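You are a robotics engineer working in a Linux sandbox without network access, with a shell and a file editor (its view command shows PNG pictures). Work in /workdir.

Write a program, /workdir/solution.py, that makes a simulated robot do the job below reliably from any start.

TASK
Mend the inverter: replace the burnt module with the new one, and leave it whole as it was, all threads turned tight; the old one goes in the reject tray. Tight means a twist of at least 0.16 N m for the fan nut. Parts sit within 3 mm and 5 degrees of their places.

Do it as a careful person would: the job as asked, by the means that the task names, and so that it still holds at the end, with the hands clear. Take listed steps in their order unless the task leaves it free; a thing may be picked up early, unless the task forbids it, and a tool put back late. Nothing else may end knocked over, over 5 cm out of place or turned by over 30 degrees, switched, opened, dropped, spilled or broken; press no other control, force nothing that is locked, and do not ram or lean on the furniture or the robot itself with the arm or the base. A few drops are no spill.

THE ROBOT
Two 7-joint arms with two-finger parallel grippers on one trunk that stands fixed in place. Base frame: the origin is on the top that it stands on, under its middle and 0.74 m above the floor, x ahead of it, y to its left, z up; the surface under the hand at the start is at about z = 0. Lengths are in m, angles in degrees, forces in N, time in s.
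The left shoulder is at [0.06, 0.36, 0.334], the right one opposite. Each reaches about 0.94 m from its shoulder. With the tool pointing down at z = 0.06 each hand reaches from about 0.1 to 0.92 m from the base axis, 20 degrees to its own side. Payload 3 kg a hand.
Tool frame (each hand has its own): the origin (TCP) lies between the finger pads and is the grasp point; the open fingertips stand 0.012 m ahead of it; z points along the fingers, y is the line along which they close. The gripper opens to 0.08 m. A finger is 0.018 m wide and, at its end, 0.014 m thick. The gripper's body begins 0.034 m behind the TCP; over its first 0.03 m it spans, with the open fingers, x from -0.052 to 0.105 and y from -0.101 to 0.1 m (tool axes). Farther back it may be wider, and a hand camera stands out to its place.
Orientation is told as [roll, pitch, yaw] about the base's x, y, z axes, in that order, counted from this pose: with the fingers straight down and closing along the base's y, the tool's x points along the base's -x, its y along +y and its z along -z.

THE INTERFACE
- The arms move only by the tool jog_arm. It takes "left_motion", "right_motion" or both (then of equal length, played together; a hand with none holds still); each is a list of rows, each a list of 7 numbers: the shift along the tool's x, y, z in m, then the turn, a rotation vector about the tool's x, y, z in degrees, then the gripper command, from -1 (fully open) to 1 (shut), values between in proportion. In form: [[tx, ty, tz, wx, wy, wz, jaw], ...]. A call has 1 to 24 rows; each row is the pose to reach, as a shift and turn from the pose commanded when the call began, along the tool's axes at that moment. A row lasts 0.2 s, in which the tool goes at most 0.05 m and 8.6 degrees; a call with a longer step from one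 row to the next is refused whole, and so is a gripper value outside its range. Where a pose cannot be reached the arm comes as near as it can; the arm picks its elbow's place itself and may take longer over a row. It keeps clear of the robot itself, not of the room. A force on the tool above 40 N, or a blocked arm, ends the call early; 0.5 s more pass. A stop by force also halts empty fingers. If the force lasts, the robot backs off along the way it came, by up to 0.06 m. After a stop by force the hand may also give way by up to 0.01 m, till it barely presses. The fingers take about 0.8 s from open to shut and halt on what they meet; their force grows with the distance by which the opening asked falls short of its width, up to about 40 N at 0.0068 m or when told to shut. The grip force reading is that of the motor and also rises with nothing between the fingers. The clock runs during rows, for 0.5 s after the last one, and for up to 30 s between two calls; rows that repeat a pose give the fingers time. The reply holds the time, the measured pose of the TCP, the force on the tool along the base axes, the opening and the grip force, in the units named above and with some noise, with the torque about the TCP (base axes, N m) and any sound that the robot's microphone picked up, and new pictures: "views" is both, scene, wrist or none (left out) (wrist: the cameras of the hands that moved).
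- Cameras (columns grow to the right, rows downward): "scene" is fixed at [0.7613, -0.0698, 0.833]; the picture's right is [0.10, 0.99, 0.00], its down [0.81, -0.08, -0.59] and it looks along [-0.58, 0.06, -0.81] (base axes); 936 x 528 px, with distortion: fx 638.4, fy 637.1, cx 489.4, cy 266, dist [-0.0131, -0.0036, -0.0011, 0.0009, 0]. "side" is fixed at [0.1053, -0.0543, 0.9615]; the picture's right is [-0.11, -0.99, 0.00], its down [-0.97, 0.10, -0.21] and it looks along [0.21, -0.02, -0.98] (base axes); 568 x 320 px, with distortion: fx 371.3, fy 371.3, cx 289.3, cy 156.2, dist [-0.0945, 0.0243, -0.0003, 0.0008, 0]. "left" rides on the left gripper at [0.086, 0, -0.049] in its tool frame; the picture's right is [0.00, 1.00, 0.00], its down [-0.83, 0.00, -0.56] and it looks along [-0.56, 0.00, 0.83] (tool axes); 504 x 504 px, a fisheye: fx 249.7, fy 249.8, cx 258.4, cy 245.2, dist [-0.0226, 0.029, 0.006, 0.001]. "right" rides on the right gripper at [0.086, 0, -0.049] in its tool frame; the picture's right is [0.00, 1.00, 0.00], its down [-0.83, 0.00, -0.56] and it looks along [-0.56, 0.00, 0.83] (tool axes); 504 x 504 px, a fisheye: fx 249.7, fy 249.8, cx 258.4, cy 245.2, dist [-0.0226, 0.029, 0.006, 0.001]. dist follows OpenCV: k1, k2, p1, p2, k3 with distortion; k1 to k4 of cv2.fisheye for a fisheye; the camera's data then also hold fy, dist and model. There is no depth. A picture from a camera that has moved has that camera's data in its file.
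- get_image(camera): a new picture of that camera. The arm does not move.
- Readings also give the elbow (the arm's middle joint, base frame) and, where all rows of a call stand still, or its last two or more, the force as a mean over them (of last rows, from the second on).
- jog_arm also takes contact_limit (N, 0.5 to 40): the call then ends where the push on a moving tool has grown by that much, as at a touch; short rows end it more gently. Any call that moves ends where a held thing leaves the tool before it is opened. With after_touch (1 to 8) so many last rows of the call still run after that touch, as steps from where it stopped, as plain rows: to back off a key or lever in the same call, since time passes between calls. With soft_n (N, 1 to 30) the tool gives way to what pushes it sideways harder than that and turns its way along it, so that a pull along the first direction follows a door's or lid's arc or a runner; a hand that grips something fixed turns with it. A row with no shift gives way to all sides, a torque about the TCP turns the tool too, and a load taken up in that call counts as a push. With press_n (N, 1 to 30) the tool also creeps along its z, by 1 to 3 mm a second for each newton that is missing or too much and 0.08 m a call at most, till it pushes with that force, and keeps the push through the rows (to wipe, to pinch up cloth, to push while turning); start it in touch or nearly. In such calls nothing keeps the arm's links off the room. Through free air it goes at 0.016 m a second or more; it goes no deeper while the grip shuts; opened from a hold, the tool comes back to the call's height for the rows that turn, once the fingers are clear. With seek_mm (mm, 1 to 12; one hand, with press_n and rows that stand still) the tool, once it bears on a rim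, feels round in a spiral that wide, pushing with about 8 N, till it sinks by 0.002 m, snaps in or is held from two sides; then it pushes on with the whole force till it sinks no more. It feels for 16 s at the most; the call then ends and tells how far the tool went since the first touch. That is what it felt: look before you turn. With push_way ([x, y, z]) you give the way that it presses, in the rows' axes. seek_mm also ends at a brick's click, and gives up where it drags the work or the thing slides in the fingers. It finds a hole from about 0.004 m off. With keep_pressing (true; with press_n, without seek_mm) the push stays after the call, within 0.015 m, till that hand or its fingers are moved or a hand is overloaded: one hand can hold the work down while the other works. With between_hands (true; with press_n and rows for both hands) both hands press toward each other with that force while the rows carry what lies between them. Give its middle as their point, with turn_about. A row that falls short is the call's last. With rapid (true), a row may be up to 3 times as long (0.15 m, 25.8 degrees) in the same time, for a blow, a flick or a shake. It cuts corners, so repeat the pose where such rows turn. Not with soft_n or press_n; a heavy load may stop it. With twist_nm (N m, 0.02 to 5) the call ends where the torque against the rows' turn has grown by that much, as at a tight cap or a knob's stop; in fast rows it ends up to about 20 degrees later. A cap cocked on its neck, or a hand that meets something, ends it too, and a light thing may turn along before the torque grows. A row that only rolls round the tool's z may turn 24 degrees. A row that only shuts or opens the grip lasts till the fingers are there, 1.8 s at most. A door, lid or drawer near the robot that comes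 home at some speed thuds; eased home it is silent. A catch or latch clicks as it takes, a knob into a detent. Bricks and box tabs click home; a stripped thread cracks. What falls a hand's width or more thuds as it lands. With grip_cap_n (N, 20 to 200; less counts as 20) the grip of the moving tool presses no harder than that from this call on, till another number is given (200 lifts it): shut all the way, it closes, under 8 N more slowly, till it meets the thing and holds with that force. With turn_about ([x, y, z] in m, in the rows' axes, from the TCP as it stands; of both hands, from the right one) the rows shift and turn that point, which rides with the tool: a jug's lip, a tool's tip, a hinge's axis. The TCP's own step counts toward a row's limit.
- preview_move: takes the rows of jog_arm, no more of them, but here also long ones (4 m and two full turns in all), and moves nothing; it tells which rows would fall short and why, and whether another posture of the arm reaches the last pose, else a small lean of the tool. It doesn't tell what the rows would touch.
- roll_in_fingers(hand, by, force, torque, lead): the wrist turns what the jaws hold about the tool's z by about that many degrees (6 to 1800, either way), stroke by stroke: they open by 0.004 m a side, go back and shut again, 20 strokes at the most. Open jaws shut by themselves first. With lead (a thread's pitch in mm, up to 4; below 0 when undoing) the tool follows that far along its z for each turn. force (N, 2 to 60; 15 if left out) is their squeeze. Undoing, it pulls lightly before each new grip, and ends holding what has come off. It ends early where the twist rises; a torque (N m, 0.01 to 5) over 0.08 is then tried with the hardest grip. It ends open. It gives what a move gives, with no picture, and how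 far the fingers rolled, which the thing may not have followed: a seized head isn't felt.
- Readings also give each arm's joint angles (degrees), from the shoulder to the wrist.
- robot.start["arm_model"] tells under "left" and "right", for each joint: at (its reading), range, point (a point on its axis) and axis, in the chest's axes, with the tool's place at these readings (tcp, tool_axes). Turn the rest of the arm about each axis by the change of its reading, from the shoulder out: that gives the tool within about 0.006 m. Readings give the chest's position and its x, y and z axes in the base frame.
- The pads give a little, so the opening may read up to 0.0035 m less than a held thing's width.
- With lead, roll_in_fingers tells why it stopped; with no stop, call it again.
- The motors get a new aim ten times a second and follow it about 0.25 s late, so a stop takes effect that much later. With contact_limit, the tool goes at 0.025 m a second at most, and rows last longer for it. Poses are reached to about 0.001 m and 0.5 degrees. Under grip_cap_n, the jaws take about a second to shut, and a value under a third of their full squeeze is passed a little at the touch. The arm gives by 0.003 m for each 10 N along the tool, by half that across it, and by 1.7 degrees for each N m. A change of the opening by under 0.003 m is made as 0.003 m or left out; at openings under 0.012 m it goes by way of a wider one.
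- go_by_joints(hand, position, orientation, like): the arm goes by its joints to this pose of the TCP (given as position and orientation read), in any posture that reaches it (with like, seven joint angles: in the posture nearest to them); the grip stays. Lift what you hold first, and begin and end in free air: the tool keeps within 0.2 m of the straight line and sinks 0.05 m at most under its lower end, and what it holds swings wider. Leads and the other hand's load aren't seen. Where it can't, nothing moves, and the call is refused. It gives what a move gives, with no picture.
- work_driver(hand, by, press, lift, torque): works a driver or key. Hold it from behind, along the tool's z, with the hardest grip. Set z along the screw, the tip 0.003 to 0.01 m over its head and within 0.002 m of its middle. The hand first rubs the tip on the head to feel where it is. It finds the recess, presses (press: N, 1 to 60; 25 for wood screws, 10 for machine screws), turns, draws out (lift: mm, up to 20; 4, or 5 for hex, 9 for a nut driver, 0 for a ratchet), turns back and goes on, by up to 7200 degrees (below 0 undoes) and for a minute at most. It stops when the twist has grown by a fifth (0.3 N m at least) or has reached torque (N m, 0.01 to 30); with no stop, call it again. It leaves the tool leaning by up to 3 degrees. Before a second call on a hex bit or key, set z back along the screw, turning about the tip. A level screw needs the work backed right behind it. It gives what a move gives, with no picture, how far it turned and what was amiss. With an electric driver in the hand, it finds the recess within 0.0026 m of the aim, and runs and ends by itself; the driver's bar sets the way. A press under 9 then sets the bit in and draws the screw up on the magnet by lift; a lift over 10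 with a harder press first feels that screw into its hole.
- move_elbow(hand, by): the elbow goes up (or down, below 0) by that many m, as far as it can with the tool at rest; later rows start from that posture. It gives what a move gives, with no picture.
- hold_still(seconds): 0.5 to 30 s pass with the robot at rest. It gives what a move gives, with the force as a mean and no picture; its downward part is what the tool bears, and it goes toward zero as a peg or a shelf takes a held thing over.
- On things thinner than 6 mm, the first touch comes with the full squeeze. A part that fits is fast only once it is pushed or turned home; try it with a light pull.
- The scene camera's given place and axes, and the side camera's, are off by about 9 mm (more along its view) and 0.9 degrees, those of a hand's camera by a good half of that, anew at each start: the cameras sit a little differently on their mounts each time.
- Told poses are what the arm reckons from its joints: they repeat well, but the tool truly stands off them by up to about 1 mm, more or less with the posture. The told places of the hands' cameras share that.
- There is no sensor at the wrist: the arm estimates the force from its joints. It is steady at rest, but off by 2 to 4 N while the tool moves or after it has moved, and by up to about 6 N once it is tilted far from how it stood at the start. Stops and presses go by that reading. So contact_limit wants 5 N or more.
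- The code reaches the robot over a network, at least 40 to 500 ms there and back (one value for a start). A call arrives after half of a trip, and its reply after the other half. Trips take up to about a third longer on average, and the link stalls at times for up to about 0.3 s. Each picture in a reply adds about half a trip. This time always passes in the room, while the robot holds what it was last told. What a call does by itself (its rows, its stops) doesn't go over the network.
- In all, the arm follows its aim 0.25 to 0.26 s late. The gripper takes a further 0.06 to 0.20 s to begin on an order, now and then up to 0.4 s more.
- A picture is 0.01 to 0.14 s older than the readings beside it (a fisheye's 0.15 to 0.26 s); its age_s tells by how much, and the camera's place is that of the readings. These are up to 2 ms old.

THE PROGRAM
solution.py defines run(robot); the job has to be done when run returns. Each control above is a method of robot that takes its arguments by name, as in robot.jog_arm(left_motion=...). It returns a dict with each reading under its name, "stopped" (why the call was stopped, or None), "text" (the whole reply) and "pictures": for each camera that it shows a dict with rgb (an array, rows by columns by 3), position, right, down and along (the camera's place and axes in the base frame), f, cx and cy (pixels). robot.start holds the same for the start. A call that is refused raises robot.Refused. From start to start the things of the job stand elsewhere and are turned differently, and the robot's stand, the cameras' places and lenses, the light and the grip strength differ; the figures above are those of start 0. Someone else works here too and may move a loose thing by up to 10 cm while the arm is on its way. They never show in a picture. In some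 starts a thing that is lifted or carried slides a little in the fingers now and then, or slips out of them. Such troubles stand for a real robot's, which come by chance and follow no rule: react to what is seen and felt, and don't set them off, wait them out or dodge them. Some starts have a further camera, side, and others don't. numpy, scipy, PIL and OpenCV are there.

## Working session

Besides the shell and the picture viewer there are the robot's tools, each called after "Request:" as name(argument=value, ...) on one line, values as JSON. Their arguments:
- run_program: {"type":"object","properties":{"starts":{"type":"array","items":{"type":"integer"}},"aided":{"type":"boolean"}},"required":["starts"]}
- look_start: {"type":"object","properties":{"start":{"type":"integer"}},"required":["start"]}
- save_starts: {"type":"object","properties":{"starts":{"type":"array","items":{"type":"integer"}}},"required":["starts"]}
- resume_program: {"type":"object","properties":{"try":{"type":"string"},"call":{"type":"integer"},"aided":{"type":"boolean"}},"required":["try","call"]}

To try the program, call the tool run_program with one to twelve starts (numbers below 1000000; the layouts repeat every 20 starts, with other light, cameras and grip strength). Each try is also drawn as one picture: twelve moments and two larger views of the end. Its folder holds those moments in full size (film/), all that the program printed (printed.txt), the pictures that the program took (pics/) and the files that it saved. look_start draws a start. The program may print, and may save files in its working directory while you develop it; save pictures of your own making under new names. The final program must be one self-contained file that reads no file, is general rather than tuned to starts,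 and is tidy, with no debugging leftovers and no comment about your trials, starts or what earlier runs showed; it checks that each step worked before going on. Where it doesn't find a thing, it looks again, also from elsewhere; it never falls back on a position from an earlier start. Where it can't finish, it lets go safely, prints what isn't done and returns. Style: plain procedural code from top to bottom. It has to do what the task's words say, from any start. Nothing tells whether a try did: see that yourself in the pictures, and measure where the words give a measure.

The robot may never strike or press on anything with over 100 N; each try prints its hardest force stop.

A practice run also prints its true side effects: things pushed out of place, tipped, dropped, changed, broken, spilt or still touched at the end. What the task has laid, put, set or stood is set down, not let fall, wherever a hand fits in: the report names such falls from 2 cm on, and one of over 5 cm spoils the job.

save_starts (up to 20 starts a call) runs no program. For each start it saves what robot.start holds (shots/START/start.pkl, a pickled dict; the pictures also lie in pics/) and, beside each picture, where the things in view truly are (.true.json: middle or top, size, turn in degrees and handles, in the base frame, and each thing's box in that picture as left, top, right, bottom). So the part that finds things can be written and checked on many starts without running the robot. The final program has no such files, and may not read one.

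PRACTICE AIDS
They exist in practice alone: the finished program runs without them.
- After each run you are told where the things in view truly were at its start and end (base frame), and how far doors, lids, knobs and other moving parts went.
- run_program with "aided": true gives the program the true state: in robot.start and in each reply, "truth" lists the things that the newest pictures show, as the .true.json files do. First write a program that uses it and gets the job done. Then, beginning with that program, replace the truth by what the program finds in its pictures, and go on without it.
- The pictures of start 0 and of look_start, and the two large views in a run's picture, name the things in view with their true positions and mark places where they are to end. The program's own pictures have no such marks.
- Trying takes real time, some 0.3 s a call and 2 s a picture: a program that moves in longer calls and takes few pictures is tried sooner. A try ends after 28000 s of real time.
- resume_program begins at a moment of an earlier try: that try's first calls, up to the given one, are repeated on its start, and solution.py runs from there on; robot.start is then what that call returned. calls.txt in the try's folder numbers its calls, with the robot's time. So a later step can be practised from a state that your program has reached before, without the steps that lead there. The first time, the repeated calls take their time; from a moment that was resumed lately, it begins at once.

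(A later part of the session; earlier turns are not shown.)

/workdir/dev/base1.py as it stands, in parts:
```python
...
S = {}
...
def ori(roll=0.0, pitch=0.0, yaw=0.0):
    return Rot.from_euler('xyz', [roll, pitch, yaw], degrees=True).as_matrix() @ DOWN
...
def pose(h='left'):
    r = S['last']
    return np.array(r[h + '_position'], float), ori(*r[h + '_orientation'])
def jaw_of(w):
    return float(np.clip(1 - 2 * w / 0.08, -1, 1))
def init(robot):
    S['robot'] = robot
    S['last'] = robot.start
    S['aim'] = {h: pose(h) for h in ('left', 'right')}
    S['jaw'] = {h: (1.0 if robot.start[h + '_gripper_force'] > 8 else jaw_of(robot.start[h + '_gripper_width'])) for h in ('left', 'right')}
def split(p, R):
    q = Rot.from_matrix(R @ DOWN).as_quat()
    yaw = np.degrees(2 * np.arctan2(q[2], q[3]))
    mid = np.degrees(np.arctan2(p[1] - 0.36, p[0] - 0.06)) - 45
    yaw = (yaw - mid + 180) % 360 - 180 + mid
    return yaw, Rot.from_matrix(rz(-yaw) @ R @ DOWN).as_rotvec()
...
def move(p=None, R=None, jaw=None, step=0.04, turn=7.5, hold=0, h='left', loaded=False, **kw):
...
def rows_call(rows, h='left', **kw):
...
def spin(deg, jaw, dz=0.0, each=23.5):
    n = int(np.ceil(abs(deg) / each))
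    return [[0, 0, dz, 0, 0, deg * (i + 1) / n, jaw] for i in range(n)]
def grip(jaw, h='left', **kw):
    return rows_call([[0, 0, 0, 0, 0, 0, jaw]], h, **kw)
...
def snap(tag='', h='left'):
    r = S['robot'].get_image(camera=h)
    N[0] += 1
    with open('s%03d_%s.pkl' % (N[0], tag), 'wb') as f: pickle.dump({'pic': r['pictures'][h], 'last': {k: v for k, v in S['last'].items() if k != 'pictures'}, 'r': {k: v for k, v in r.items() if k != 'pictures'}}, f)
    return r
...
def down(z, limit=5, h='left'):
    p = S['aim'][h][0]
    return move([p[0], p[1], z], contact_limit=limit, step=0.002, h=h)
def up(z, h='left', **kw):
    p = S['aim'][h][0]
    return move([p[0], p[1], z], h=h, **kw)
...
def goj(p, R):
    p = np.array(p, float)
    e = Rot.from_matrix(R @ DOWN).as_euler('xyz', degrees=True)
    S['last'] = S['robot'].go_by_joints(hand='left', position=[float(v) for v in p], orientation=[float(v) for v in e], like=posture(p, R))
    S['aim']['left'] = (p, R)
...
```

View /workdir/view/a.png

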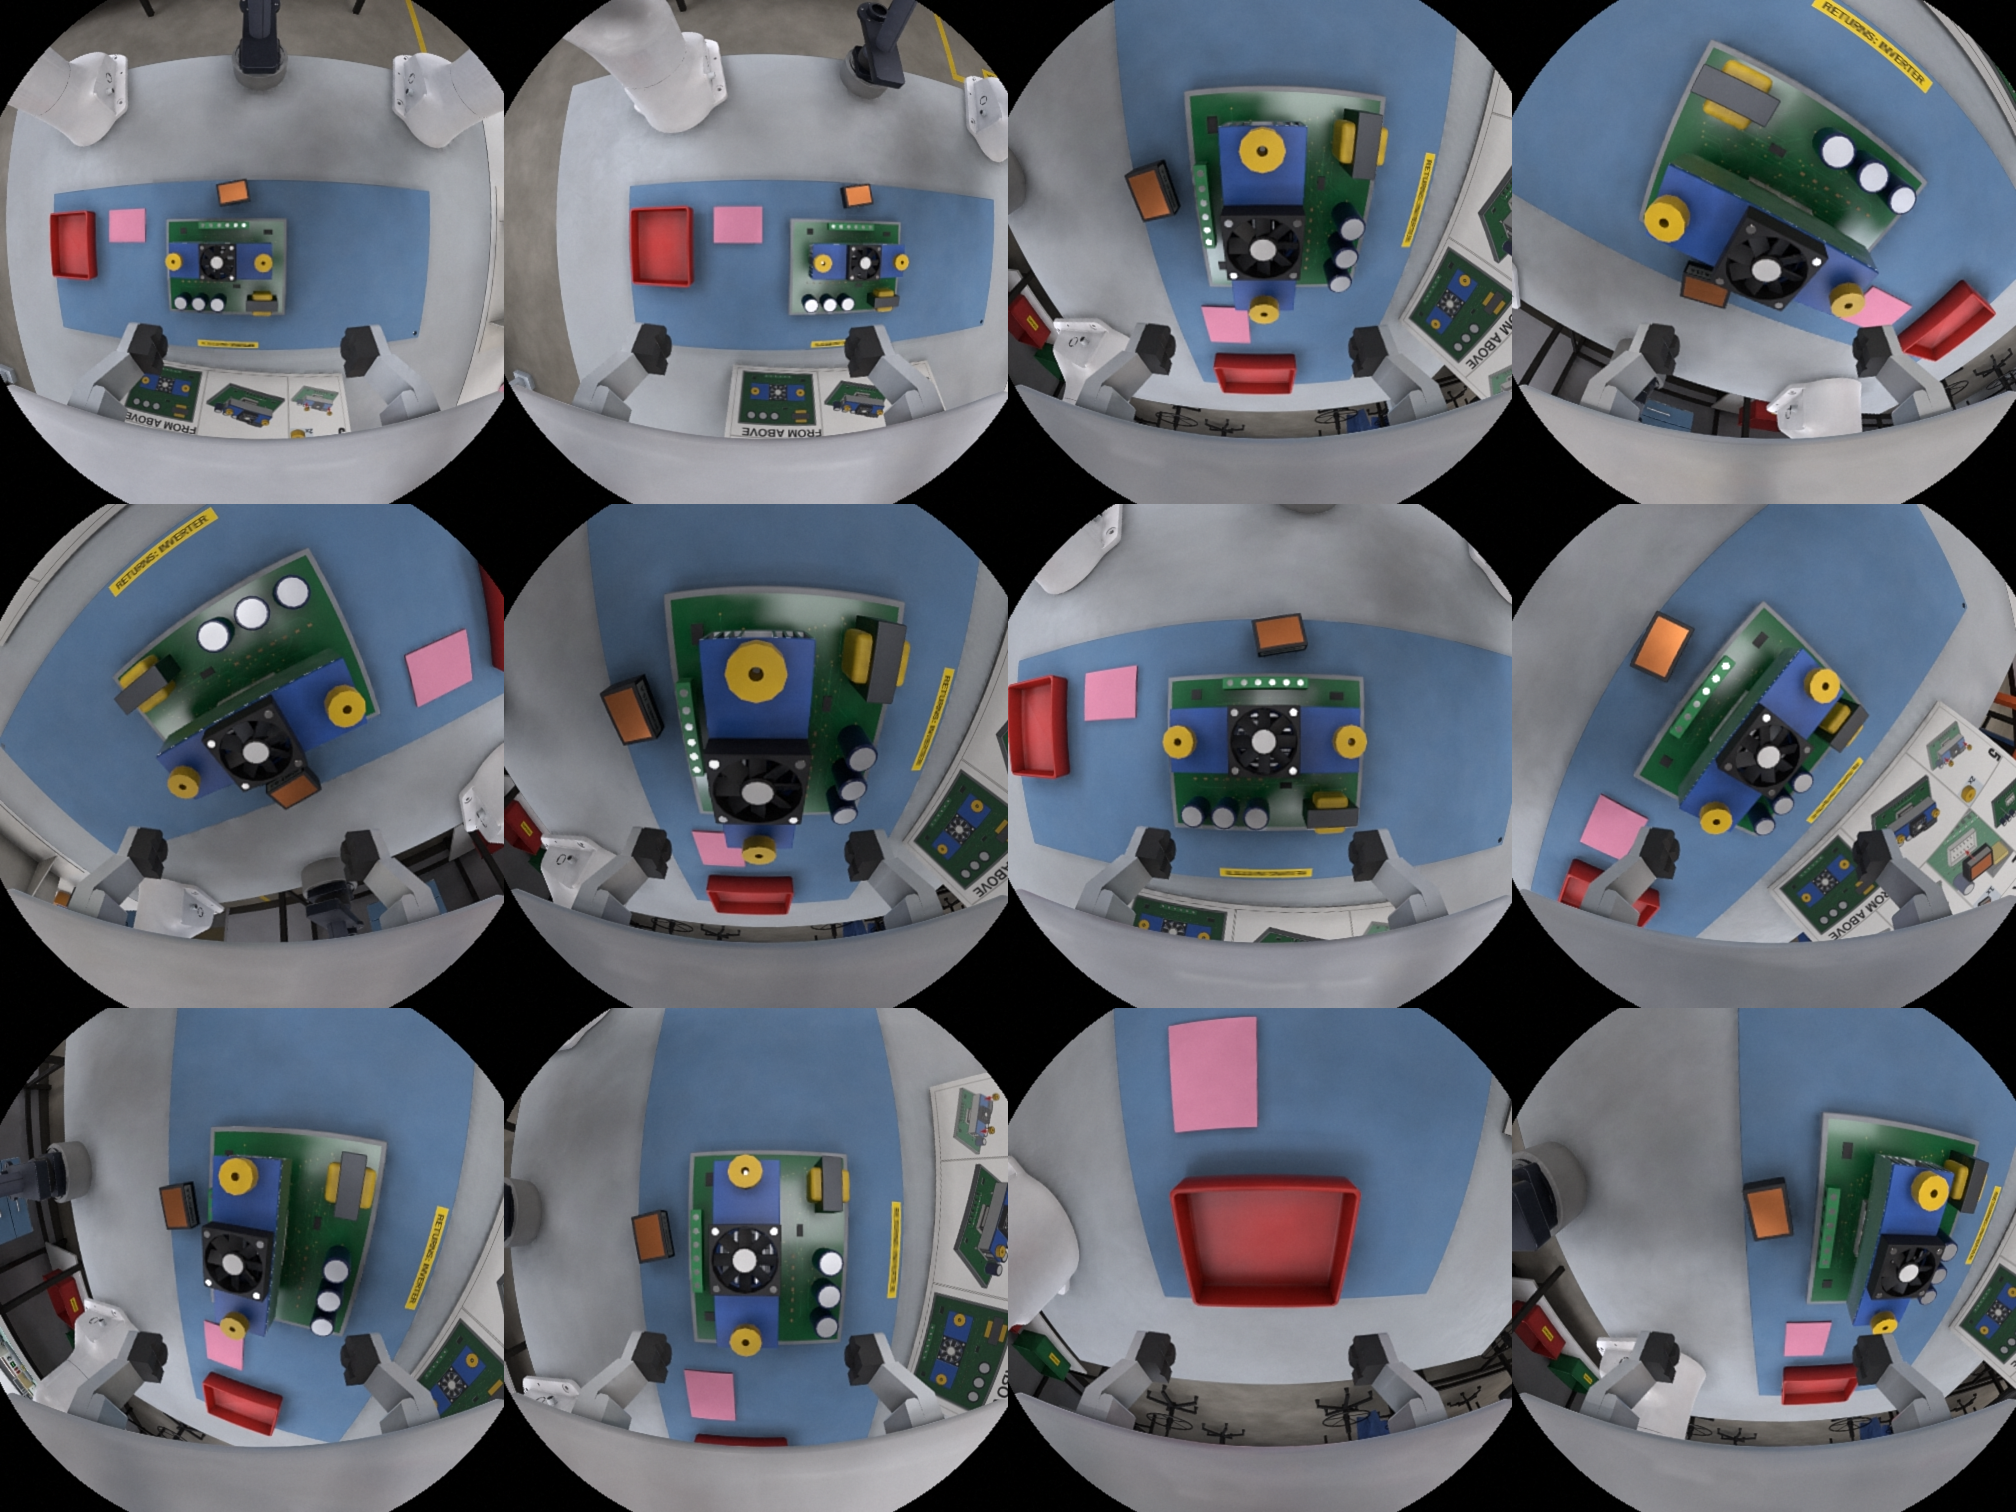

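```bash
cd /workdir; cat dev/ex4.py | head -70; cat > dev/ex9.py <<'E'

LOG = []
def log(tag):
    r = S['last']; h = 'left'
    d = (np.array(r[h + '_position']) - S['aim'][h][0]) * 1000
    extra = [l[:200] for l in r['text'].split('\n') if not l.startswith(('left', 'right', 'chest', 'time_s', 'stopped in'))]
    s = '%s t=%.1f %s d%s %s F%s T%s w%s %s %s %s' % (tag, r['time_s'], r[h + '_position'], d.round(1).tolist(), r[h + '_orientation'], r[h + '_force'], r[h + '_ft_torque'][2], r[h + '_gripper_width'], r[h + '_gripper_force'], 'STOP' if r['stopped'] else '', extra or '')
    with open('log.txt', 'a') as f: f.write(s + '\n')
def logt(r, name):
    with open('log.txt', 'a') as f: f.write('   truth %s\n' % [(t['name'], t.get('centre'), t['yaw'], t.get('tilt')) for t in r.get('truth', []) if any(n in t['name'] for n in name.split())])
def find(r, name, near=None):
    c = [t for t in r['truth'] if t['name'] == name and 'centre' in t]
    if near is not None: c.sort(key=lambda t: np.hypot(t['centre'][0] - near[0], t['centre'][1] - near[1]))
    return c[0]
def undo(x, y, slot):
    az = np.degrees(np.arctan2(y - 0.36, x - 0.06))
    y0 = az - 45 - 140
    move([x, y, 0.135], ori(0, 0, -90), jaw=jaw_of(0.036), hold=1); snap('nut')
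    move([x, y, 0.115], ori(0, 0, y0), hold=1); r = snap('nut'); logt(r, 'nut')
    z = 0.0925
    up(z, step=0.01)
    for k in range(11):
        grip(1)
        rows_call(spin(-280, 1, dz=-0.0003)); z += 0.0006; log('stroke%d' % k)
        if k >= 6:
            up(S['aim']['left'][0][2] + 0.003, hold=1, loaded=True); log('pull')
            if S['aim']['left'][0][2] - pose()[0][2] < 0.0012: break
            up(z, loaded=True)
        grip(jaw_of(0.034))
        rows_call(spin(280, jaw_of(0.034)))
        move([x, y, z])
    up(0.125, hold=1); logt(snap('nutheld'), 'nut')
    move([x, y, 0.125], ori(0, 0, -90), turn=8)
    move([slot[0], slot[1], 0.125]); up(0.032); down(0.015); log('nut down'); grip(jaw_of(0.04)); up(0.07, hold=1); logt(snap('nutmat'), 'nut'); up(0.135)
def run(robot):
    init(robot)
    T = {t['name']: t for t in robot.start['truth'] if 'centre' in t}
    cx, cy = T['fan bracket']['centre'][:2]
    D = ori(0, 0, -90)
    p = pose('right')[0]
    move([p[0] - 0.05, min(p[1], -0.3), 0.40], h='right'); move([0.30, -0.62, 0.40], h='right')
    up(0.36)
    goj([cx, cy, 0.17], D); move(hold=1); snap('all')
    xs = 0.37 if cx < 0.3 else 0.39
    undo(cx, cy + 0.062, (xs, cy + 0.33))
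    undo(cx, cy - 0.062, (xs, cy + 0.29))
    def fetch(name, zg, slot, zdown, tag):
        move([cx, cy, 0.15], D, jaw=jaw_of(0.066), hold=1); t = find(snap(tag + 'on'), name)
        move([t['centre'][0], t['centre'][1], 0.125], hold=1); snap(tag + 'on')
        up(zg, step=0.01); grip(1); log(tag); snap(tag + 'grip')
        up(zg + 0.015, step=0.005); up(0.14, step=0.01, hold=1); log('lifted'); logt(snap(tag + 'held'), name)
        move([slot[0], slot[1], 0.14]); up(zdown + 0.01, hold=1); logt(snap(tag + 'held'), name); down(zdown - 0.006); log('down'); grip(jaw_of(0.066)); up(0.08, hold=1); logt(snap(tag + 'mat'), name); up(0.15, hold=1); snap(tag + 'mat')
    fetch('fan bracket', 0.0925, (cx + 0.1, cy - 0.19), 0.025, 'bracket')
    fetch('finned heat sink', 0.072, (xs - 0.01, cy + 0.19), 0.0344, 'sink')
    move([cx, cy, 0.15], D, jaw=jaw_of(0.05), hold=1); t = find(snap('burnt'), 'burnt module')
    move([t['centre'][0], t['centre'][1], 0.10], hold=1); snap('burnt')
    up(0.07, hold=1); snap('burnt')
    up(0.049, step=0.01); grip(1); log('burnt'); snap('burntgrip')
    up(0.06, step=0.002, loaded=True); log('pulled'); up(0.13, hold=1); logt(snap('burntheld'), 'burnt chassis')
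    t = find(robot.start, 'reject tray') if 'reject tray' in T else {'centre': [cx - 0.017, cy - 0.315]}
    move([t['centre'][0], t['centre'][1] + 0.01, 0.13], hold=1); logt(snap('tray'), 'tray burnt')
    up(0.045); down(0.028); log('in tray'); grip(jaw_of(0.05)); up(0.13, hold=1); logt(snap('tray'), 'tray burnt')
    move([cx, cy, 0.15], hold=1); snap('socket')
    up(0.10, hold=1); snap('socket')
    up(0.07, hold=1); logt(snap('socket'), 'chassis new')
    up(0.13)
    print('done', S['last']['time_s'])
E
cat dev/base1.py dev/ex9.py > solution.py
```

```text
def undo(h, x, y):
    op = jaw_of(0.034)
    move(h, [x, y, 0.13], ori(0, 0, -90), jaw=op)
    move(h, [x, y, 0.0925], step=0.02, hold=1); short('at', h)
    j7 = S['last'][h + '_joint angles'][6]
    rows_call(h, spin(j7 + 45 + 140, op)); short('wound', h)
    z = 0.0925
    for i in range(16):
        grip(h, 1); pass
        rows = spin(-280, 1)
        rows += [[0, 0, -0.0031, 0, 0, -280, 1]] * 3
        r = rows_call(h, rows); short(' turned %d' % i, h)
        if i >= 9: tr(snap(h), 'nut')
        if r[h + '_force'][2] > -3.5:
            print('off'); break
        rows = [[0, 0, 0.0025, 0, 0, 0, 1], [0, 0, 0.0025, 0, 0, 0, op]] + spin(280, op, 0.0025)
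        rows_call(h, rows)
    move(h, [x, y, 0.125], contact_limit=10); short('lifted', h)
    tr(snap(h), 'nut')

def setdown(h, x, y, z, R, op):
    p = S['cmd'][h][0]
    move(h, [x, y, p[2]], R)
    move(h, [x, y, z + 0.008]); short('over', h)
    move(h, [x, y, z - 0.004], contact_limit=5, step=0.002); short('down', h)
    grip(h, op); snap(h)
    move(h, [x, y, z + 0.05], hold=1); tr(snap(h), '')


def run(robot):
    init(robot)
    cx, cy = 0.304, 0.045
    h = 'left'
    D = ori(0, 0, -90)
    move(h, [cx, cy + 0.062, 0.13], D, hold=1); snap(h)
    undo(h, cx, cy - 0.062)
    rows_call(h, spin(140, 1)); move(h, None, D, hold=1); snap(h)
    setdown(h, cx + 0.03, cy + 0.32, 0.008 + 0.0145, D, jaw_of(0.04))
    move(h, [cx + 0.03, cy + 0.32, 0.16])
    move(h, [cx, cy, 0.16], jaw=jaw_of(0.066), hold=1); snap(h)
    move(h, [cx, cy, 0.0925], step=0.02, hold=1); snap(h)
    grip(h, 1); short('bracket', h); snap(h)
    move(h, [cx, cy, 0.098], step=0.002, contact_limit=10); short('lift', h); snap(h)
    move(h, [cx, cy, 0.125], step=0.01, contact_limit=10); short('lift', h); tr(snap(h), 'brack')
    setdown(h, cx + 0.085, cy + 0.2, 0.008 + 0.0175, D, jaw_of(0.066))
    move(h, [cx + 0.085, cy + 0.2, 0.16])
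    move(h, [cx, cy, 0.16], hold=1); snap(h)
    move(h, [cx, cy, 0.11], hold=1); snap(h)
    move(h, [cx, cy, 0.072], step=0.02, hold=1); snap(h)
    grip(h, 1); short('sink', h); snap(h)
    move(h, [cx, cy, 0.10], step=0.005, contact_limit=10); short('lift', h); snap(h)
    move(h, [cx, cy, 0.13], step=0.005, contact_limit=10); short('lift', h); tr(snap(h), 'sink')
    setdown(h, cx - 0.01, cy + 0.2, 0.008 + 0.027, D, jaw_of(0.066))
    move(h, [cx - 0.01, cy + 0.2, 0.16])
    move(h, [cx, cy, 0.11], hold=1); snap(h)
    move(h, [cx, cy, 0.12], ori(0, 0, 0), hold=1); snap(h)
    move(h, [0.36, 0.33, 0.25], ori(0, 0, 0))
    h = 'right'
    D = ori(0, 0, 90)
    move(h, [cx, cy, 0.12], D, jaw=jaw_of(0.05), hold=1); snap(h)
    move(h, [cx, cy, 0.07], hold=1, contact_limit=6); short('over', h); snap(h)
    move(h, [cx, cy, 0.049], step=0.005, hold=1, contact_limit=6); short('at', h); snap(h)
    grip(h, 1); short('module', h); snap(h)
    for k in range(1, 9):
        move(h, [cx, cy, 0.049 + 0.002 * k], hold=1); short('pull', h)
    move(h, [cx, cy, 0.07], hold=1); tr(snap(h), 'module')
    move(h, [cx, cy, 0.12], hold=1); snap(h)
```

Request:
run_program(starts=[1,2,5,10,12,14], aided=true)

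```text
start 1: the program ran to its end; ended at 265 s after 180 calls; force stops 0; side effects: none; picture: runs/011_start1/film.png
truly, at the start (base frame, m): finned heat sink middle [0.354, -0.055, 0.06], turned -90.0 degrees; fan bracket middle [0.354, -0.055, 0.084], turned -90.0 degrees; new module middle [0.251, -0.041, 0.018], turned 100.0 degrees; fan nut middle [0.354, 0.007, 0.085], turned -90.0 degrees; fan nut middle [0.354, -0.117, 0.085], turned -90.0 degrees; burnt module middle [0.354, -0.055, 0.035], turned -90.0 degrees; reject tray top [0.337, -0.37, 0.012], turned -90.0 degrees; inverter leaflet middle [0.671, -0.05, 0.133], turned -94.0 degrees; inverter chassis middle [0.372, -0.055, 0.047], turned -90.0 degrees; repair kit board middle [0.377, -0.055, 0.006], turned -90.0 degrees; reject tray middle [0.337, -0.37, 0.023], turned -90.0 degrees
truly, at the end (base frame, m): finned heat sink middle [0.38, 0.135, 0.023], turned -90.0 degrees; fan bracket middle [0.454, -0.245, 0.017], turned -90.0 degrees; new module middle [0.251, -0.041, 0.018], turned 100.0 degrees; fan nut middle [0.39, 0.275, 0.015], turned -147.0 degrees; fan nut middle [0.39, 0.235, 0.015], turned -139.0 degrees; burnt module middle [0.337, -0.36, 0.022], turned -90.0 degrees; reject tray top [0.337, -0.37, 0.012], turned -90.0 degrees; inverter chassis middle [0.372, -0.055, 0.047], turned -90.0 degrees; repair kit board middle [0.377, -0.055, 0.006], turned -90.0 degrees; inverter leaflet middle [0.671, -0.05, 0.133], turned -94.0 degrees; reject tray middle [0.337, -0.37, 0.023], turned -90.0 degrees
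done 264.4

start 2: the program ran to its end; ended at 277 s after 180 calls; force stops 0; side effects: none; picture: runs/011_start2/film.png
truly, at the start (base frame, m): finned heat sink middle [0.254, 0.045, 0.06], turned -90.0 degrees; fan bracket middle [0.254, 0.045, 0.084], turned -90.0 degrees; new module middle [0.113, -0.096, 0.015], turned 163.0 degrees; fan nut middle [0.254, 0.107, 0.085], turned -90.0 degrees; fan nut middle [0.254, -0.017, 0.085], turned -90.0 degrees; burnt module middle [0.254, 0.045, 0.035], turned -90.0 degrees; reject tray top [0.237, -0.27, 0.012], turned -90.0 degrees; circuit board middle [0.875, 0.372, 0.118], turned 179.0 degrees; inverter leaflet middle [0.556, -0.028, 0.133], turned -91.0 degrees
truly, at the end (base frame, m): finned heat sink middle [0.36, 0.235, 0.023], turned -90.0 degrees; fan bracket middle [0.355, -0.146, 0.017], turned -90.0 degrees; new module middle [0.113, -0.096, 0.015], turned 164.0 degrees; fan nut middle [0.371, 0.375, 0.015], turned -140.0 degrees; fan nut middle [0.37, 0.336, 0.015], turned -138.0 degrees; burnt module middle [0.238, -0.261, 0.022], turned -90.0 degrees; reject tray top [0.237, -0.27, 0.012], turned -90.0 degrees; inverter chassis middle [0.272, 0.045, 0.047], turned -90.0 degrees; repair kit board middle [0.277, 0.045, 0.006], turned -90.0 degrees; inverter leaflet middle [0.556, -0.028, 0.133], turned -91.0 degrees; reject tray middle [0.237, -0.27, 0.023], turned -90.0 degrees
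done 277.3

start 5: the program ran to its end; ended at 280 s after 180 calls; force stops 0; side effects: none; picture: runs/011_start5/film.png
truly, at the start (base frame, m): finned heat sink middle [0.354, -0.005, 0.06], turned -90.0 degrees; fan bracket middle [0.354, -0.005, 0.084], turned -90.0 degrees; new module middle [0.237, -0.041, 0.018], turned 45.0 degrees; fan nut middle [0.354, 0.057, 0.085], turned -90.0 degrees; fan nut middle [0.354, -0.067, 0.085], turned -90.0 degrees; burnt module middle [0.354, -0.005, 0.035], turned -90.0 degrees; reject tray top [0.337, -0.32, 0.012], turned -90.0 degrees; inverter leaflet middle [0.674, -0.034, 0.133], turned -88.0 degrees; reject tray middle [0.337, -0.32, 0.023], turned -90.0 degrees; inverter chassis middle [0.372, -0.005, 0.047], turned -90.0 degrees; repair kit board middle [0.377, -0.005, 0.006], turned -90.0 degrees
truly, at the end (base frame, m): finned heat sink middle [0.38, 0.185, 0.023], turned -90.0 degrees; fan bracket middle [0.454, -0.194, 0.017], turned -90.0 degrees; new module middle [0.237, -0.041, 0.018], turned 45.0 degrees; fan nut middle [0.389, 0.325, 0.015], turned -152.0 degrees; fan nut middle [0.39, 0.284, 0.015], turned -141.0 degrees; burnt module middle [0.336, -0.31, 0.022], turned -90.0 degrees; reject tray top [0.337, -0.32, 0.012], turned -90.0 degrees; inverter chassis middle [0.372, -0.005, 0.047], turned -90.0 degrees; repair kit board middle [0.377, -0.005, 0.006], turned -90.0 degrees; inverter leaflet middle [0.674, -0.034, 0.133], turned -88.0 degrees; reject tray middle [0.337, -0.32, 0.023], turned -90.0 degrees
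done 279.9

start 10: the program ran to its end; ended at 312 s after 180 calls; force stops 0; side effects: none; picture: runs/011_start10/film.png
truly, at the start (base frame, m): finned heat sink middle [0.254, 0.045, 0.06], turned -90.0 degrees; fan bracket middle [0.254, 0.045, 0.084], turned -90.0 degrees; new module middle [0.136, 0.02, 0.018], turned -119.0 degrees; fan nut middle [0.254, 0.107, 0.085], turned -90.0 degrees; fan nut middle [0.254, -0.017, 0.085], turned -90.0 degrees; burnt module middle [0.254, 0.045, 0.035], turned -90.0 degrees; reject tray top [0.237, -0.27, 0.012], turned -90.0 degrees; inverter leaflet middle [0.562, 0.02, 0.133], turned -84.0 degrees; inverter chassis middle [0.272, 0.045, 0.047], turned -90.0 degrees; repair kit board middle [0.277, 0.045, 0.006], turned -90.0 degrees
truly, at the end (base frame, m): finned heat sink middle [0.359, 0.235, 0.023], turned -90.0 degrees; fan bracket middle [0.353, -0.145, 0.017], turned -90.0 degrees; new module middle [0.136, 0.02, 0.018], turned -119.0 degrees; fan nut middle [0.369, 0.375, 0.015], turned -152.0 degrees; fan nut middle [0.369, 0.334, 0.015], turned -133.0 degrees; burnt module middle [0.236, -0.26, 0.022], turned -90.0 degrees; reject tray top [0.237, -0.27, 0.012], turned -90.0 degrees; inverter chassis middle [0.27, 0.045, 0.047], turned -90.0 degrees; repair kit board middle [0.277, 0.045, 0.006], turned -90.0 degrees; inverter leaflet middle [0.562, 0.02, 0.133], turned -84.0 degrees; reject tray middle [0.237, -0.27, 0.023], turned -90.0 degrees
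done 311.9

start 12: the program ran to its end; ended at 252 s after 180 calls; force stops 0; side effects: none; picture: runs/011_start12/film.png
truly, at the start (base frame, m): finned heat sink middle [0.354, 0.045, 0.06], turned -90.0 degrees; fan bracket middle [0.354, 0.045, 0.084], turned -90.0 degrees; new module middle [0.222, -0.141, 0.017], turned 123.0 degrees; fan nut middle [0.354, 0.107, 0.085], turned -90.0 degrees; fan nut middle [0.354, -0.017, 0.085], turned -90.0 degrees; burnt module middle [0.354, 0.045, 0.035], turned -90.0 degrees; reject tray top [0.337, -0.27, 0.012], turned -90.0 degrees; inverter leaflet middle [0.652, -0.021, 0.133], turned -89.0 degrees; inverter chassis middle [0.372, 0.045, 0.047], turned -90.0 degrees; reject tray middle [0.337, -0.27, 0.023], turned -90.0 degrees; repair kit board middle [0.377, 0.045, 0.006], turned -90.0 degrees
truly, at the end (base frame, m): finned heat sink middle [0.38, 0.234, 0.023], turned -90.0 degrees; fan bracket middle [0.454, -0.145, 0.017], turned -90.0 degrees; new module middle [0.221, -0.141, 0.017], turned 123.0 degrees; fan nut middle [0.39, 0.375, 0.015], turned -157.0 degrees; fan nut middle [0.39, 0.335, 0.015], turned -149.0 degrees; burnt module middle [0.337, -0.26, 0.022], turned -90.0 degrees; reject tray top [0.337, -0.27, 0.012], turned -90.0 degrees; inverter chassis middle [0.372, 0.045, 0.047], turned -90.0 degrees; repair kit board middle [0.377, 0.045, 0.006], turned -90.0 degrees; inverter leaflet middle [0.652, -0.021, 0.133], turned -89.0 degrees; reject tray middle [0.337, -0.27, 0.023], turned -90.0 degrees
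done 252.5

start 14: the program ran to its end; ended at 252 s after 180 calls; force stops 0; side effects: none; picture: runs/011_start14/film.png
truly, at the start (base frame, m): finned heat sink middle [0.304, -0.005, 0.06], turned -90.0 degrees; fan bracket middle [0.304, -0.005, 0.084], turned -90.0 degrees; new module middle [0.167, -0.113, 0.016], turned 130.0 degrees; fan nut middle [0.304, 0.057, 0.085], turned -90.0 degrees; fan nut middle [0.304, -0.067, 0.085], turned -90.0 degrees; burnt module middle [0.304, -0.005, 0.035], turned -90.0 degrees; reject tray top [0.287, -0.32, 0.012], turned -90.0 degrees; inverter leaflet middle [0.623, 0.044, 0.133], turned -93.0 degrees; reject tray middle [0.287, -0.32, 0.023], turned -90.0 degrees; inverter chassis middle [0.322, -0.005, 0.047], turned -90.0 degrees; repair kit board middle [0.327, -0.005, 0.006], turned -90.0 degrees
truly, at the end (base frame, m): finned heat sink middle [0.38, 0.185, 0.023], turned -90.0 degrees; fan bracket middle [0.404, -0.195, 0.017], turned -90.0 degrees; new module middle [0.167, -0.113, 0.016], turned 130.0 degrees; fan nut middle [0.39, 0.325, 0.015], turned -146.0 degrees; fan nut middle [0.39, 0.284, 0.015], turned -136.0 degrees; burnt module middle [0.288, -0.31, 0.022], turned -90.0 degrees; reject tray top [0.287, -0.32, 0.012], turned -90.0 degrees; inverter chassis middle [0.322, -0.005, 0.047], turned -90.0 degrees; repair kit board middle [0.327, -0.005, 0.006], turned -90.0 degrees; inverter leaflet middle [0.623, 0.044, 0.133], turned -93.0 degrees; reject tray middle [0.287, -0.32, 0.023], turned -90.0 degrees
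done 251.8
```

```bash
cd /workdir; grep -v stroke runs/011_start1/log.txt | cut -c1-220 | head -40; tail -3 runs/011_start1/calls.txt; ls runs/011_start1/*.pkl | xargs -n1 basename | tr '\n' ' '
python3 - <<'E'
s=open('dev/ex9.py').read()
open('dev/logs.py','w').write(s[:s.index('def undo')])
E
cat > dev/ex10.py <<'E'
def probe(cx, cy, ztop, zlow, offs):
    for dx, dy in offs:
        move([cx + dx, cy + dy, ztop], hold=1)
        down(zlow); log('probe %.1f %.1f' % (dx * 1000, dy * 1000))
        up(ztop, step=0.005, loaded=True)
def run(robot):
    init(robot)
    cx, cy = 0.354, -0.055
    D = ori(0, 0, -90)
    M = ori(0, 0, -80)
    move([0.251, -0.041, 0.13], M, jaw=jaw_of(0.056), hold=1); snap('new')
    up(0.07, hold=1); snap('new')
    up(0.032, step=0.01, contact_limit=6); log('at new')
    grip(1); log('new'); snap('newheld')
    up(0.13, hold=1); logt(snap('newheld'), 'new')
    move([cx, cy, 0.13], D, hold=1); logt(snap('newheld'), 'new')
    move([cx, cy, 0.064], hold=1, step=0.01); log('over socket'); logt(snap('newheld'), 'new')
    probe(cx, cy, 0.062, 0.050, [(0, 0), (0.001, 0), (-0.001, 0), (0.002, 0), (-0.002, 0), (0, 0.001), (0, -0.001), (0, 0.002), (0, -0.002), (0.003, 0), (0, 0.003)])
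    move([cx, cy, 0.062], hold=1); logt(snap('newheld'), 'new chassis')
    down(0.04); log('touch'); logt(snap('newheld'), 'new')
    for k in range(12):
        r = move(S['aim']['left'][0] - [0, 0, 0.001], hold=1, loaded=True); log('push')
        if 'click' in r['text']: break
    move(hold=2, loaded=True); log('after')
    logt(snap('newheld'), 'new')
    grip(jaw_of(0.046)); log('open')
    up(0.08, hold=1); logt(snap('seated'), 'new chassis')
    up(0.13, hold=1); snap('seated')
    move([0.38, 0.135, 0.13], D, jaw=jaw_of(0.066), hold=1); snap('sink')
    up(0.07, hold=1); snap('sink')
    up(0.035, step=0.01); grip(1); log('sink'); snap('sinkheld')
    up(0.125)
    move([cx, cy, 0.125], hold=1); snap('sinkheld')
    up(0.116, hold=1); log('over'); logt(snap('sinkheld'), 'sink')
    probe(cx, cy, 0.116, 0.106, [(0, 0), (0.001, 0), (-0.001, 0), (0.002, 0), (-0.002, 0), (0, 0.001), (0, -0.001), (0, 0.002), (0, -0.002), (0.003, 0), (0, 0.003)])
    move([cx, cy, 0.116], hold=1); logt(snap('sinkheld'), 'sink chassis')
    down(0.066); log('sink down'); logt(snap('sinkheld'), 'sink')
    grip(jaw_of(0.066)); up(0.13, hold=1); logt(snap('sinkon'), 'sink')
E
cat dev/base1.py dev/logs.py dev/ex10.py > solution.py
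```

```text
   truth [('fan nut', [0.354, 0.007, 0.085], -90.0, 0), ('fan nut', [0.354, -0.117, 0.085], -90.0, 0)]
pull t=76.6 [0.3537, 0.0067, 0.0972] d[-0.3, -0.3, -2.2] [-0.2, 0.1, 44.7] F[1.4, -0.3, -6.1] T-0.06 w0.0218 30.8  
pull t=87.6 [0.3543, 0.0069, 0.0999] d[0.3, -0.1, -0.1] [0.1, 0.0, 44.7] F[3.8, 1.0, -0.4] T0.02 w0.0226 30.6  
   truth [('fan nut', [0.354, 0.007, 0.118], -12.0, 0), ('fan nut', [0.354, -0.117, 0.085], -90.0, 0)]
nut down t=98.3 [0.3899, 0.2747, 0.0226] d[0.0, -0.2, 0.0] [0.1, -0.1, -89.9] F[1.8, 0.8, 0.0] T0.13 w0.0226 30.9 STOP 
   truth [('fan nut', [0.39, 0.275, 0.015], -147.0, 0), ('fan nut', [0.354, -0.117, 0.085], -90.0, 0)]
   truth [('fan nut', [0.39, 0.275, 0.015], -147.0, 0), ('fan nut', [0.354, -0.117, 0.085], -90.0, 0)]
pull t=171.6 [0.3534, -0.1169, 0.0965] d[-0.6, 0.1, -2.9] [-0.1, -0.1, 36.5] F[1.7, -3.9, -6.9] T0.03 w0.0226 31.3  
pull t=182.8 [0.354, -0.1165, 0.1001] d[0.0, 0.5, 0.1] [-0.2, 0.0, 36.5] F[3.7, 1.1, -1.0] T0.04 w0.023 30.8  
   truth [('fan nut', [0.39, 0.275, 0.015], -147.0, 0), ('fan nut', [0.354, -0.117, 0.118], -13.0, 0)]
nut down t=193.7 [0.3899, 0.2349, 0.0227] d[-0.1, -0.3, 0.0] [0.0, 0.0, -90.1] F[2.3, -0.2, -0.1] T0.1 w0.023 31.3 STOP 
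   truth [('fan nut', [0.39, 0.275, 0.015], -147.0, 0), ('fan nut', [0.39, 0.235, 0.015], -139.0, 0)]
bracket t=204.4 [0.3546, -0.055, 0.0926] d[0.2, -0.1, 0.1] [0.0, 0.0, -90.0] F[2.0, 0.6, -0.3] T0.08 w0.0496 30.8  
lifted t=207.5 [0.3541, -0.0545, 0.1401] d[-0.2, 0.3, 0.1] [0.0, 0.0, -90.1] F[1.2, 2.3, -1.5] T0.03 w0.0496 30.7  
   truth [('fan bracket', [0.354, -0.054, 0.131], -90.0, 0), ('fan nut', [0.39, 0.275, 0.015], -147.0, 0), ('fan nut', [0.39, 0.235, 0.015], -139.0, 0)]
   truth [('fan bracket', [0.454, -0.245, 0.026], -90.0, 0), ('fan nut', [0.39, 0.275, 0.015], -147.0, 0), ('fan nut', [0.39, 0.235, 0.015], -139.0, 0)]
down t=213.2 [0.4542, -0.2452, 0.0256] d[0.1, -0.1, 0.0] [0.0, 0.0, -90.0] F[2.2, 0.7, 0.0] T0.08 w0.0496 31.0 STOP 
   truth [('fan bracket', [0.454, -0.245, 0.017], -90.0, 0), ('fan nut', [0.39, 0.275, 0.015], -147.0, 0), ('fan nut', [0.39, 0.235, 0.015], -139.0, 0)]
sink t=224.1 [0.3538, -0.055, 0.0718] d[-0.1, -0.0, -0.1] [0.0, -0.1, -90.0] F[2.6, 1.3, 1.1] T0.03 w0.0498 31.1  
lifted t=227.8 [0.3534, -0.0552, 0.1403] d[-0.3, -0.2, 0.2] [0.0, 0.0, -90.0] F[1.6, 1.5, -1.8] T0.01 w0.0498 31.2  
   truth [('finned heat sink', [0.354, -0.055, 0.128], -90.0, 0)]
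   truth [('finned heat sink', [0.381, 0.135, 0.033], -90.0, 0)]
down t=233.6 [0.3801, 0.1347, 0.0347] d[-0.1, -0.2, 0.0] [0.0, -0.1, -90.1] F[2.5, 2.0, -2.6] T0.1 w0.0498 30.8 STOP 
   truth [('finned heat sink', [0.38, 0.135, 0.023], -90.0, 0)]
burnt t=245.4 [0.3536, -0.0553, 0.0488] d[-0.3, -0.2, -0.1] [0.0, -0.1, -90.0] F[1.0, 2.2, 0.4] T0.14 w0.0354 30.7  
pulled t=247.4 [0.3539, -0.0553, 0.0602] d[-0.0, -0.2, 0.2] [0.0, -0.1, -90.0] F[1.6, 0.7, -0.2] T-0.05 w0.0354 30.9  ['heard: pop']
   truth [('burnt module', [0.354, -0.054, 0.116], -90.0, 0), ('inverter chassis', [0.372, -0.055, 0.047], -90.0, 0)]
   truth [('burnt module', [0.337, -0.36, 0.117], -90.0, 0), ('reject tray', None, -90.0, None), ('reject tray', [0.337, -0.37, 0.023], -90.0, 0)]
in tray t=255.3 [0.3373, -0.3602, 0.036] d[0.1, -0.1, 0.0] [0.0, -0.1, -90.0] F[2.6, 2.3, 1.0] T0.13 w0.0354 30.6 STOP 
   truth [('burnt module', [0.337, -0.36, 0.022], -90.0, 0), ('reject tray', None, -90.0, None), ('reject tray', [0.337, -0.37, 0.023], -90.0, 0)]
   truth [('new module', [0.251, -0.041, 0.018], 100.0, 0), ('inverter chassis', [0.372, -0.055, 0.047], -90.0, 0)]
178 263.2 s jog_arm
179 263.4 s get_image
180 264.4 s jog_arm
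s001_all.pkl s002_nut.pkl s003_nut.pkl s004_nutheld.pkl s005_nutmat.pkl s006_nut.pkl s007_nut.pkl s008_nutheld.pkl s009_nutmat.pkl s010_bracketon.pkl s011_bracketon.pkl s012_bracketgrip.pkl s013_bracketheld.pkl s014_bracketheld.pkl s015_bracketmat.pkl s016_bracketmat.pkl s017_sinkon.pkl s018_sinkon.pkl s019_sinkgrip.pkl s020_sinkheld.pkl s021_sinkheld.pkl s022_sinkmat.pkl s023_sinkmat.pkl s024_burnt.pkl s025_burnt.pkl s026_burnt.pkl s027_burntgrip.pkl s028_burntheld.pkl s029_tray.pkl s030_tray.pkl s031_socket.pkl s032_socket.pkl s033_socket.pkl 
```

Request:
resume_program(try="runs/011_start1", call=180, aided=true)

```text
start 1: the program ran to its end; ended at 402 s after 121 calls; force stops 0; side effects: none; picture: runs/012_start1/film.png
truly, at the start (base frame, m): finned heat sink middle [0.354, -0.055, 0.06], turned -90.0 degrees; fan bracket middle [0.354, -0.055, 0.084], turned -90.0 degrees; new module middle [0.251, -0.041, 0.018], turned 100.0 degrees; fan nut middle [0.354, 0.007, 0.085], turned -90.0 degrees; fan nut middle [0.354, -0.117, 0.085], turned -90.0 degrees; burnt module middle [0.354, -0.055, 0.035], turned -90.0 degrees; reject tray top [0.337, -0.37, 0.012], turned -90.0 degrees; inverter leaflet middle [0.671, -0.05, 0.133], turned -94.0 degrees; inverter chassis middle [0.372, -0.055, 0.047], turned -90.0 degrees; repair kit board middle [0.377, -0.055, 0.006], turned -90.0 degrees; reject tray middle [0.337, -0.37, 0.023], turned -90.0 degrees
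truly, at the end (base frame, m): finned heat sink middle [0.354, -0.055, 0.06], turned -90.0 degrees; fan bracket middle [0.454, -0.245, 0.017], turned -90.0 degrees; new module middle [0.354, -0.055, 0.035], turned 90.0 degrees; fan nut middle [0.39, 0.275, 0.015], turned -147.0 degrees; fan nut middle [0.39, 0.235, 0.015], turned -139.0 degrees; burnt module middle [0.337, -0.36, 0.022], turned -90.0 degrees; reject tray top [0.337, -0.37, 0.012], turned -90.0 degrees; inverter chassis middle [0.372, -0.055, 0.047], turned -90.0 degrees; repair kit board middle [0.377, -0.055, 0.006], turned -90.0 degrees; inverter leaflet middle [0.671, -0.05, 0.133], turned -94.0 degrees; reject tray middle [0.337, -0.37, 0.023], turned -90.0 degrees
```

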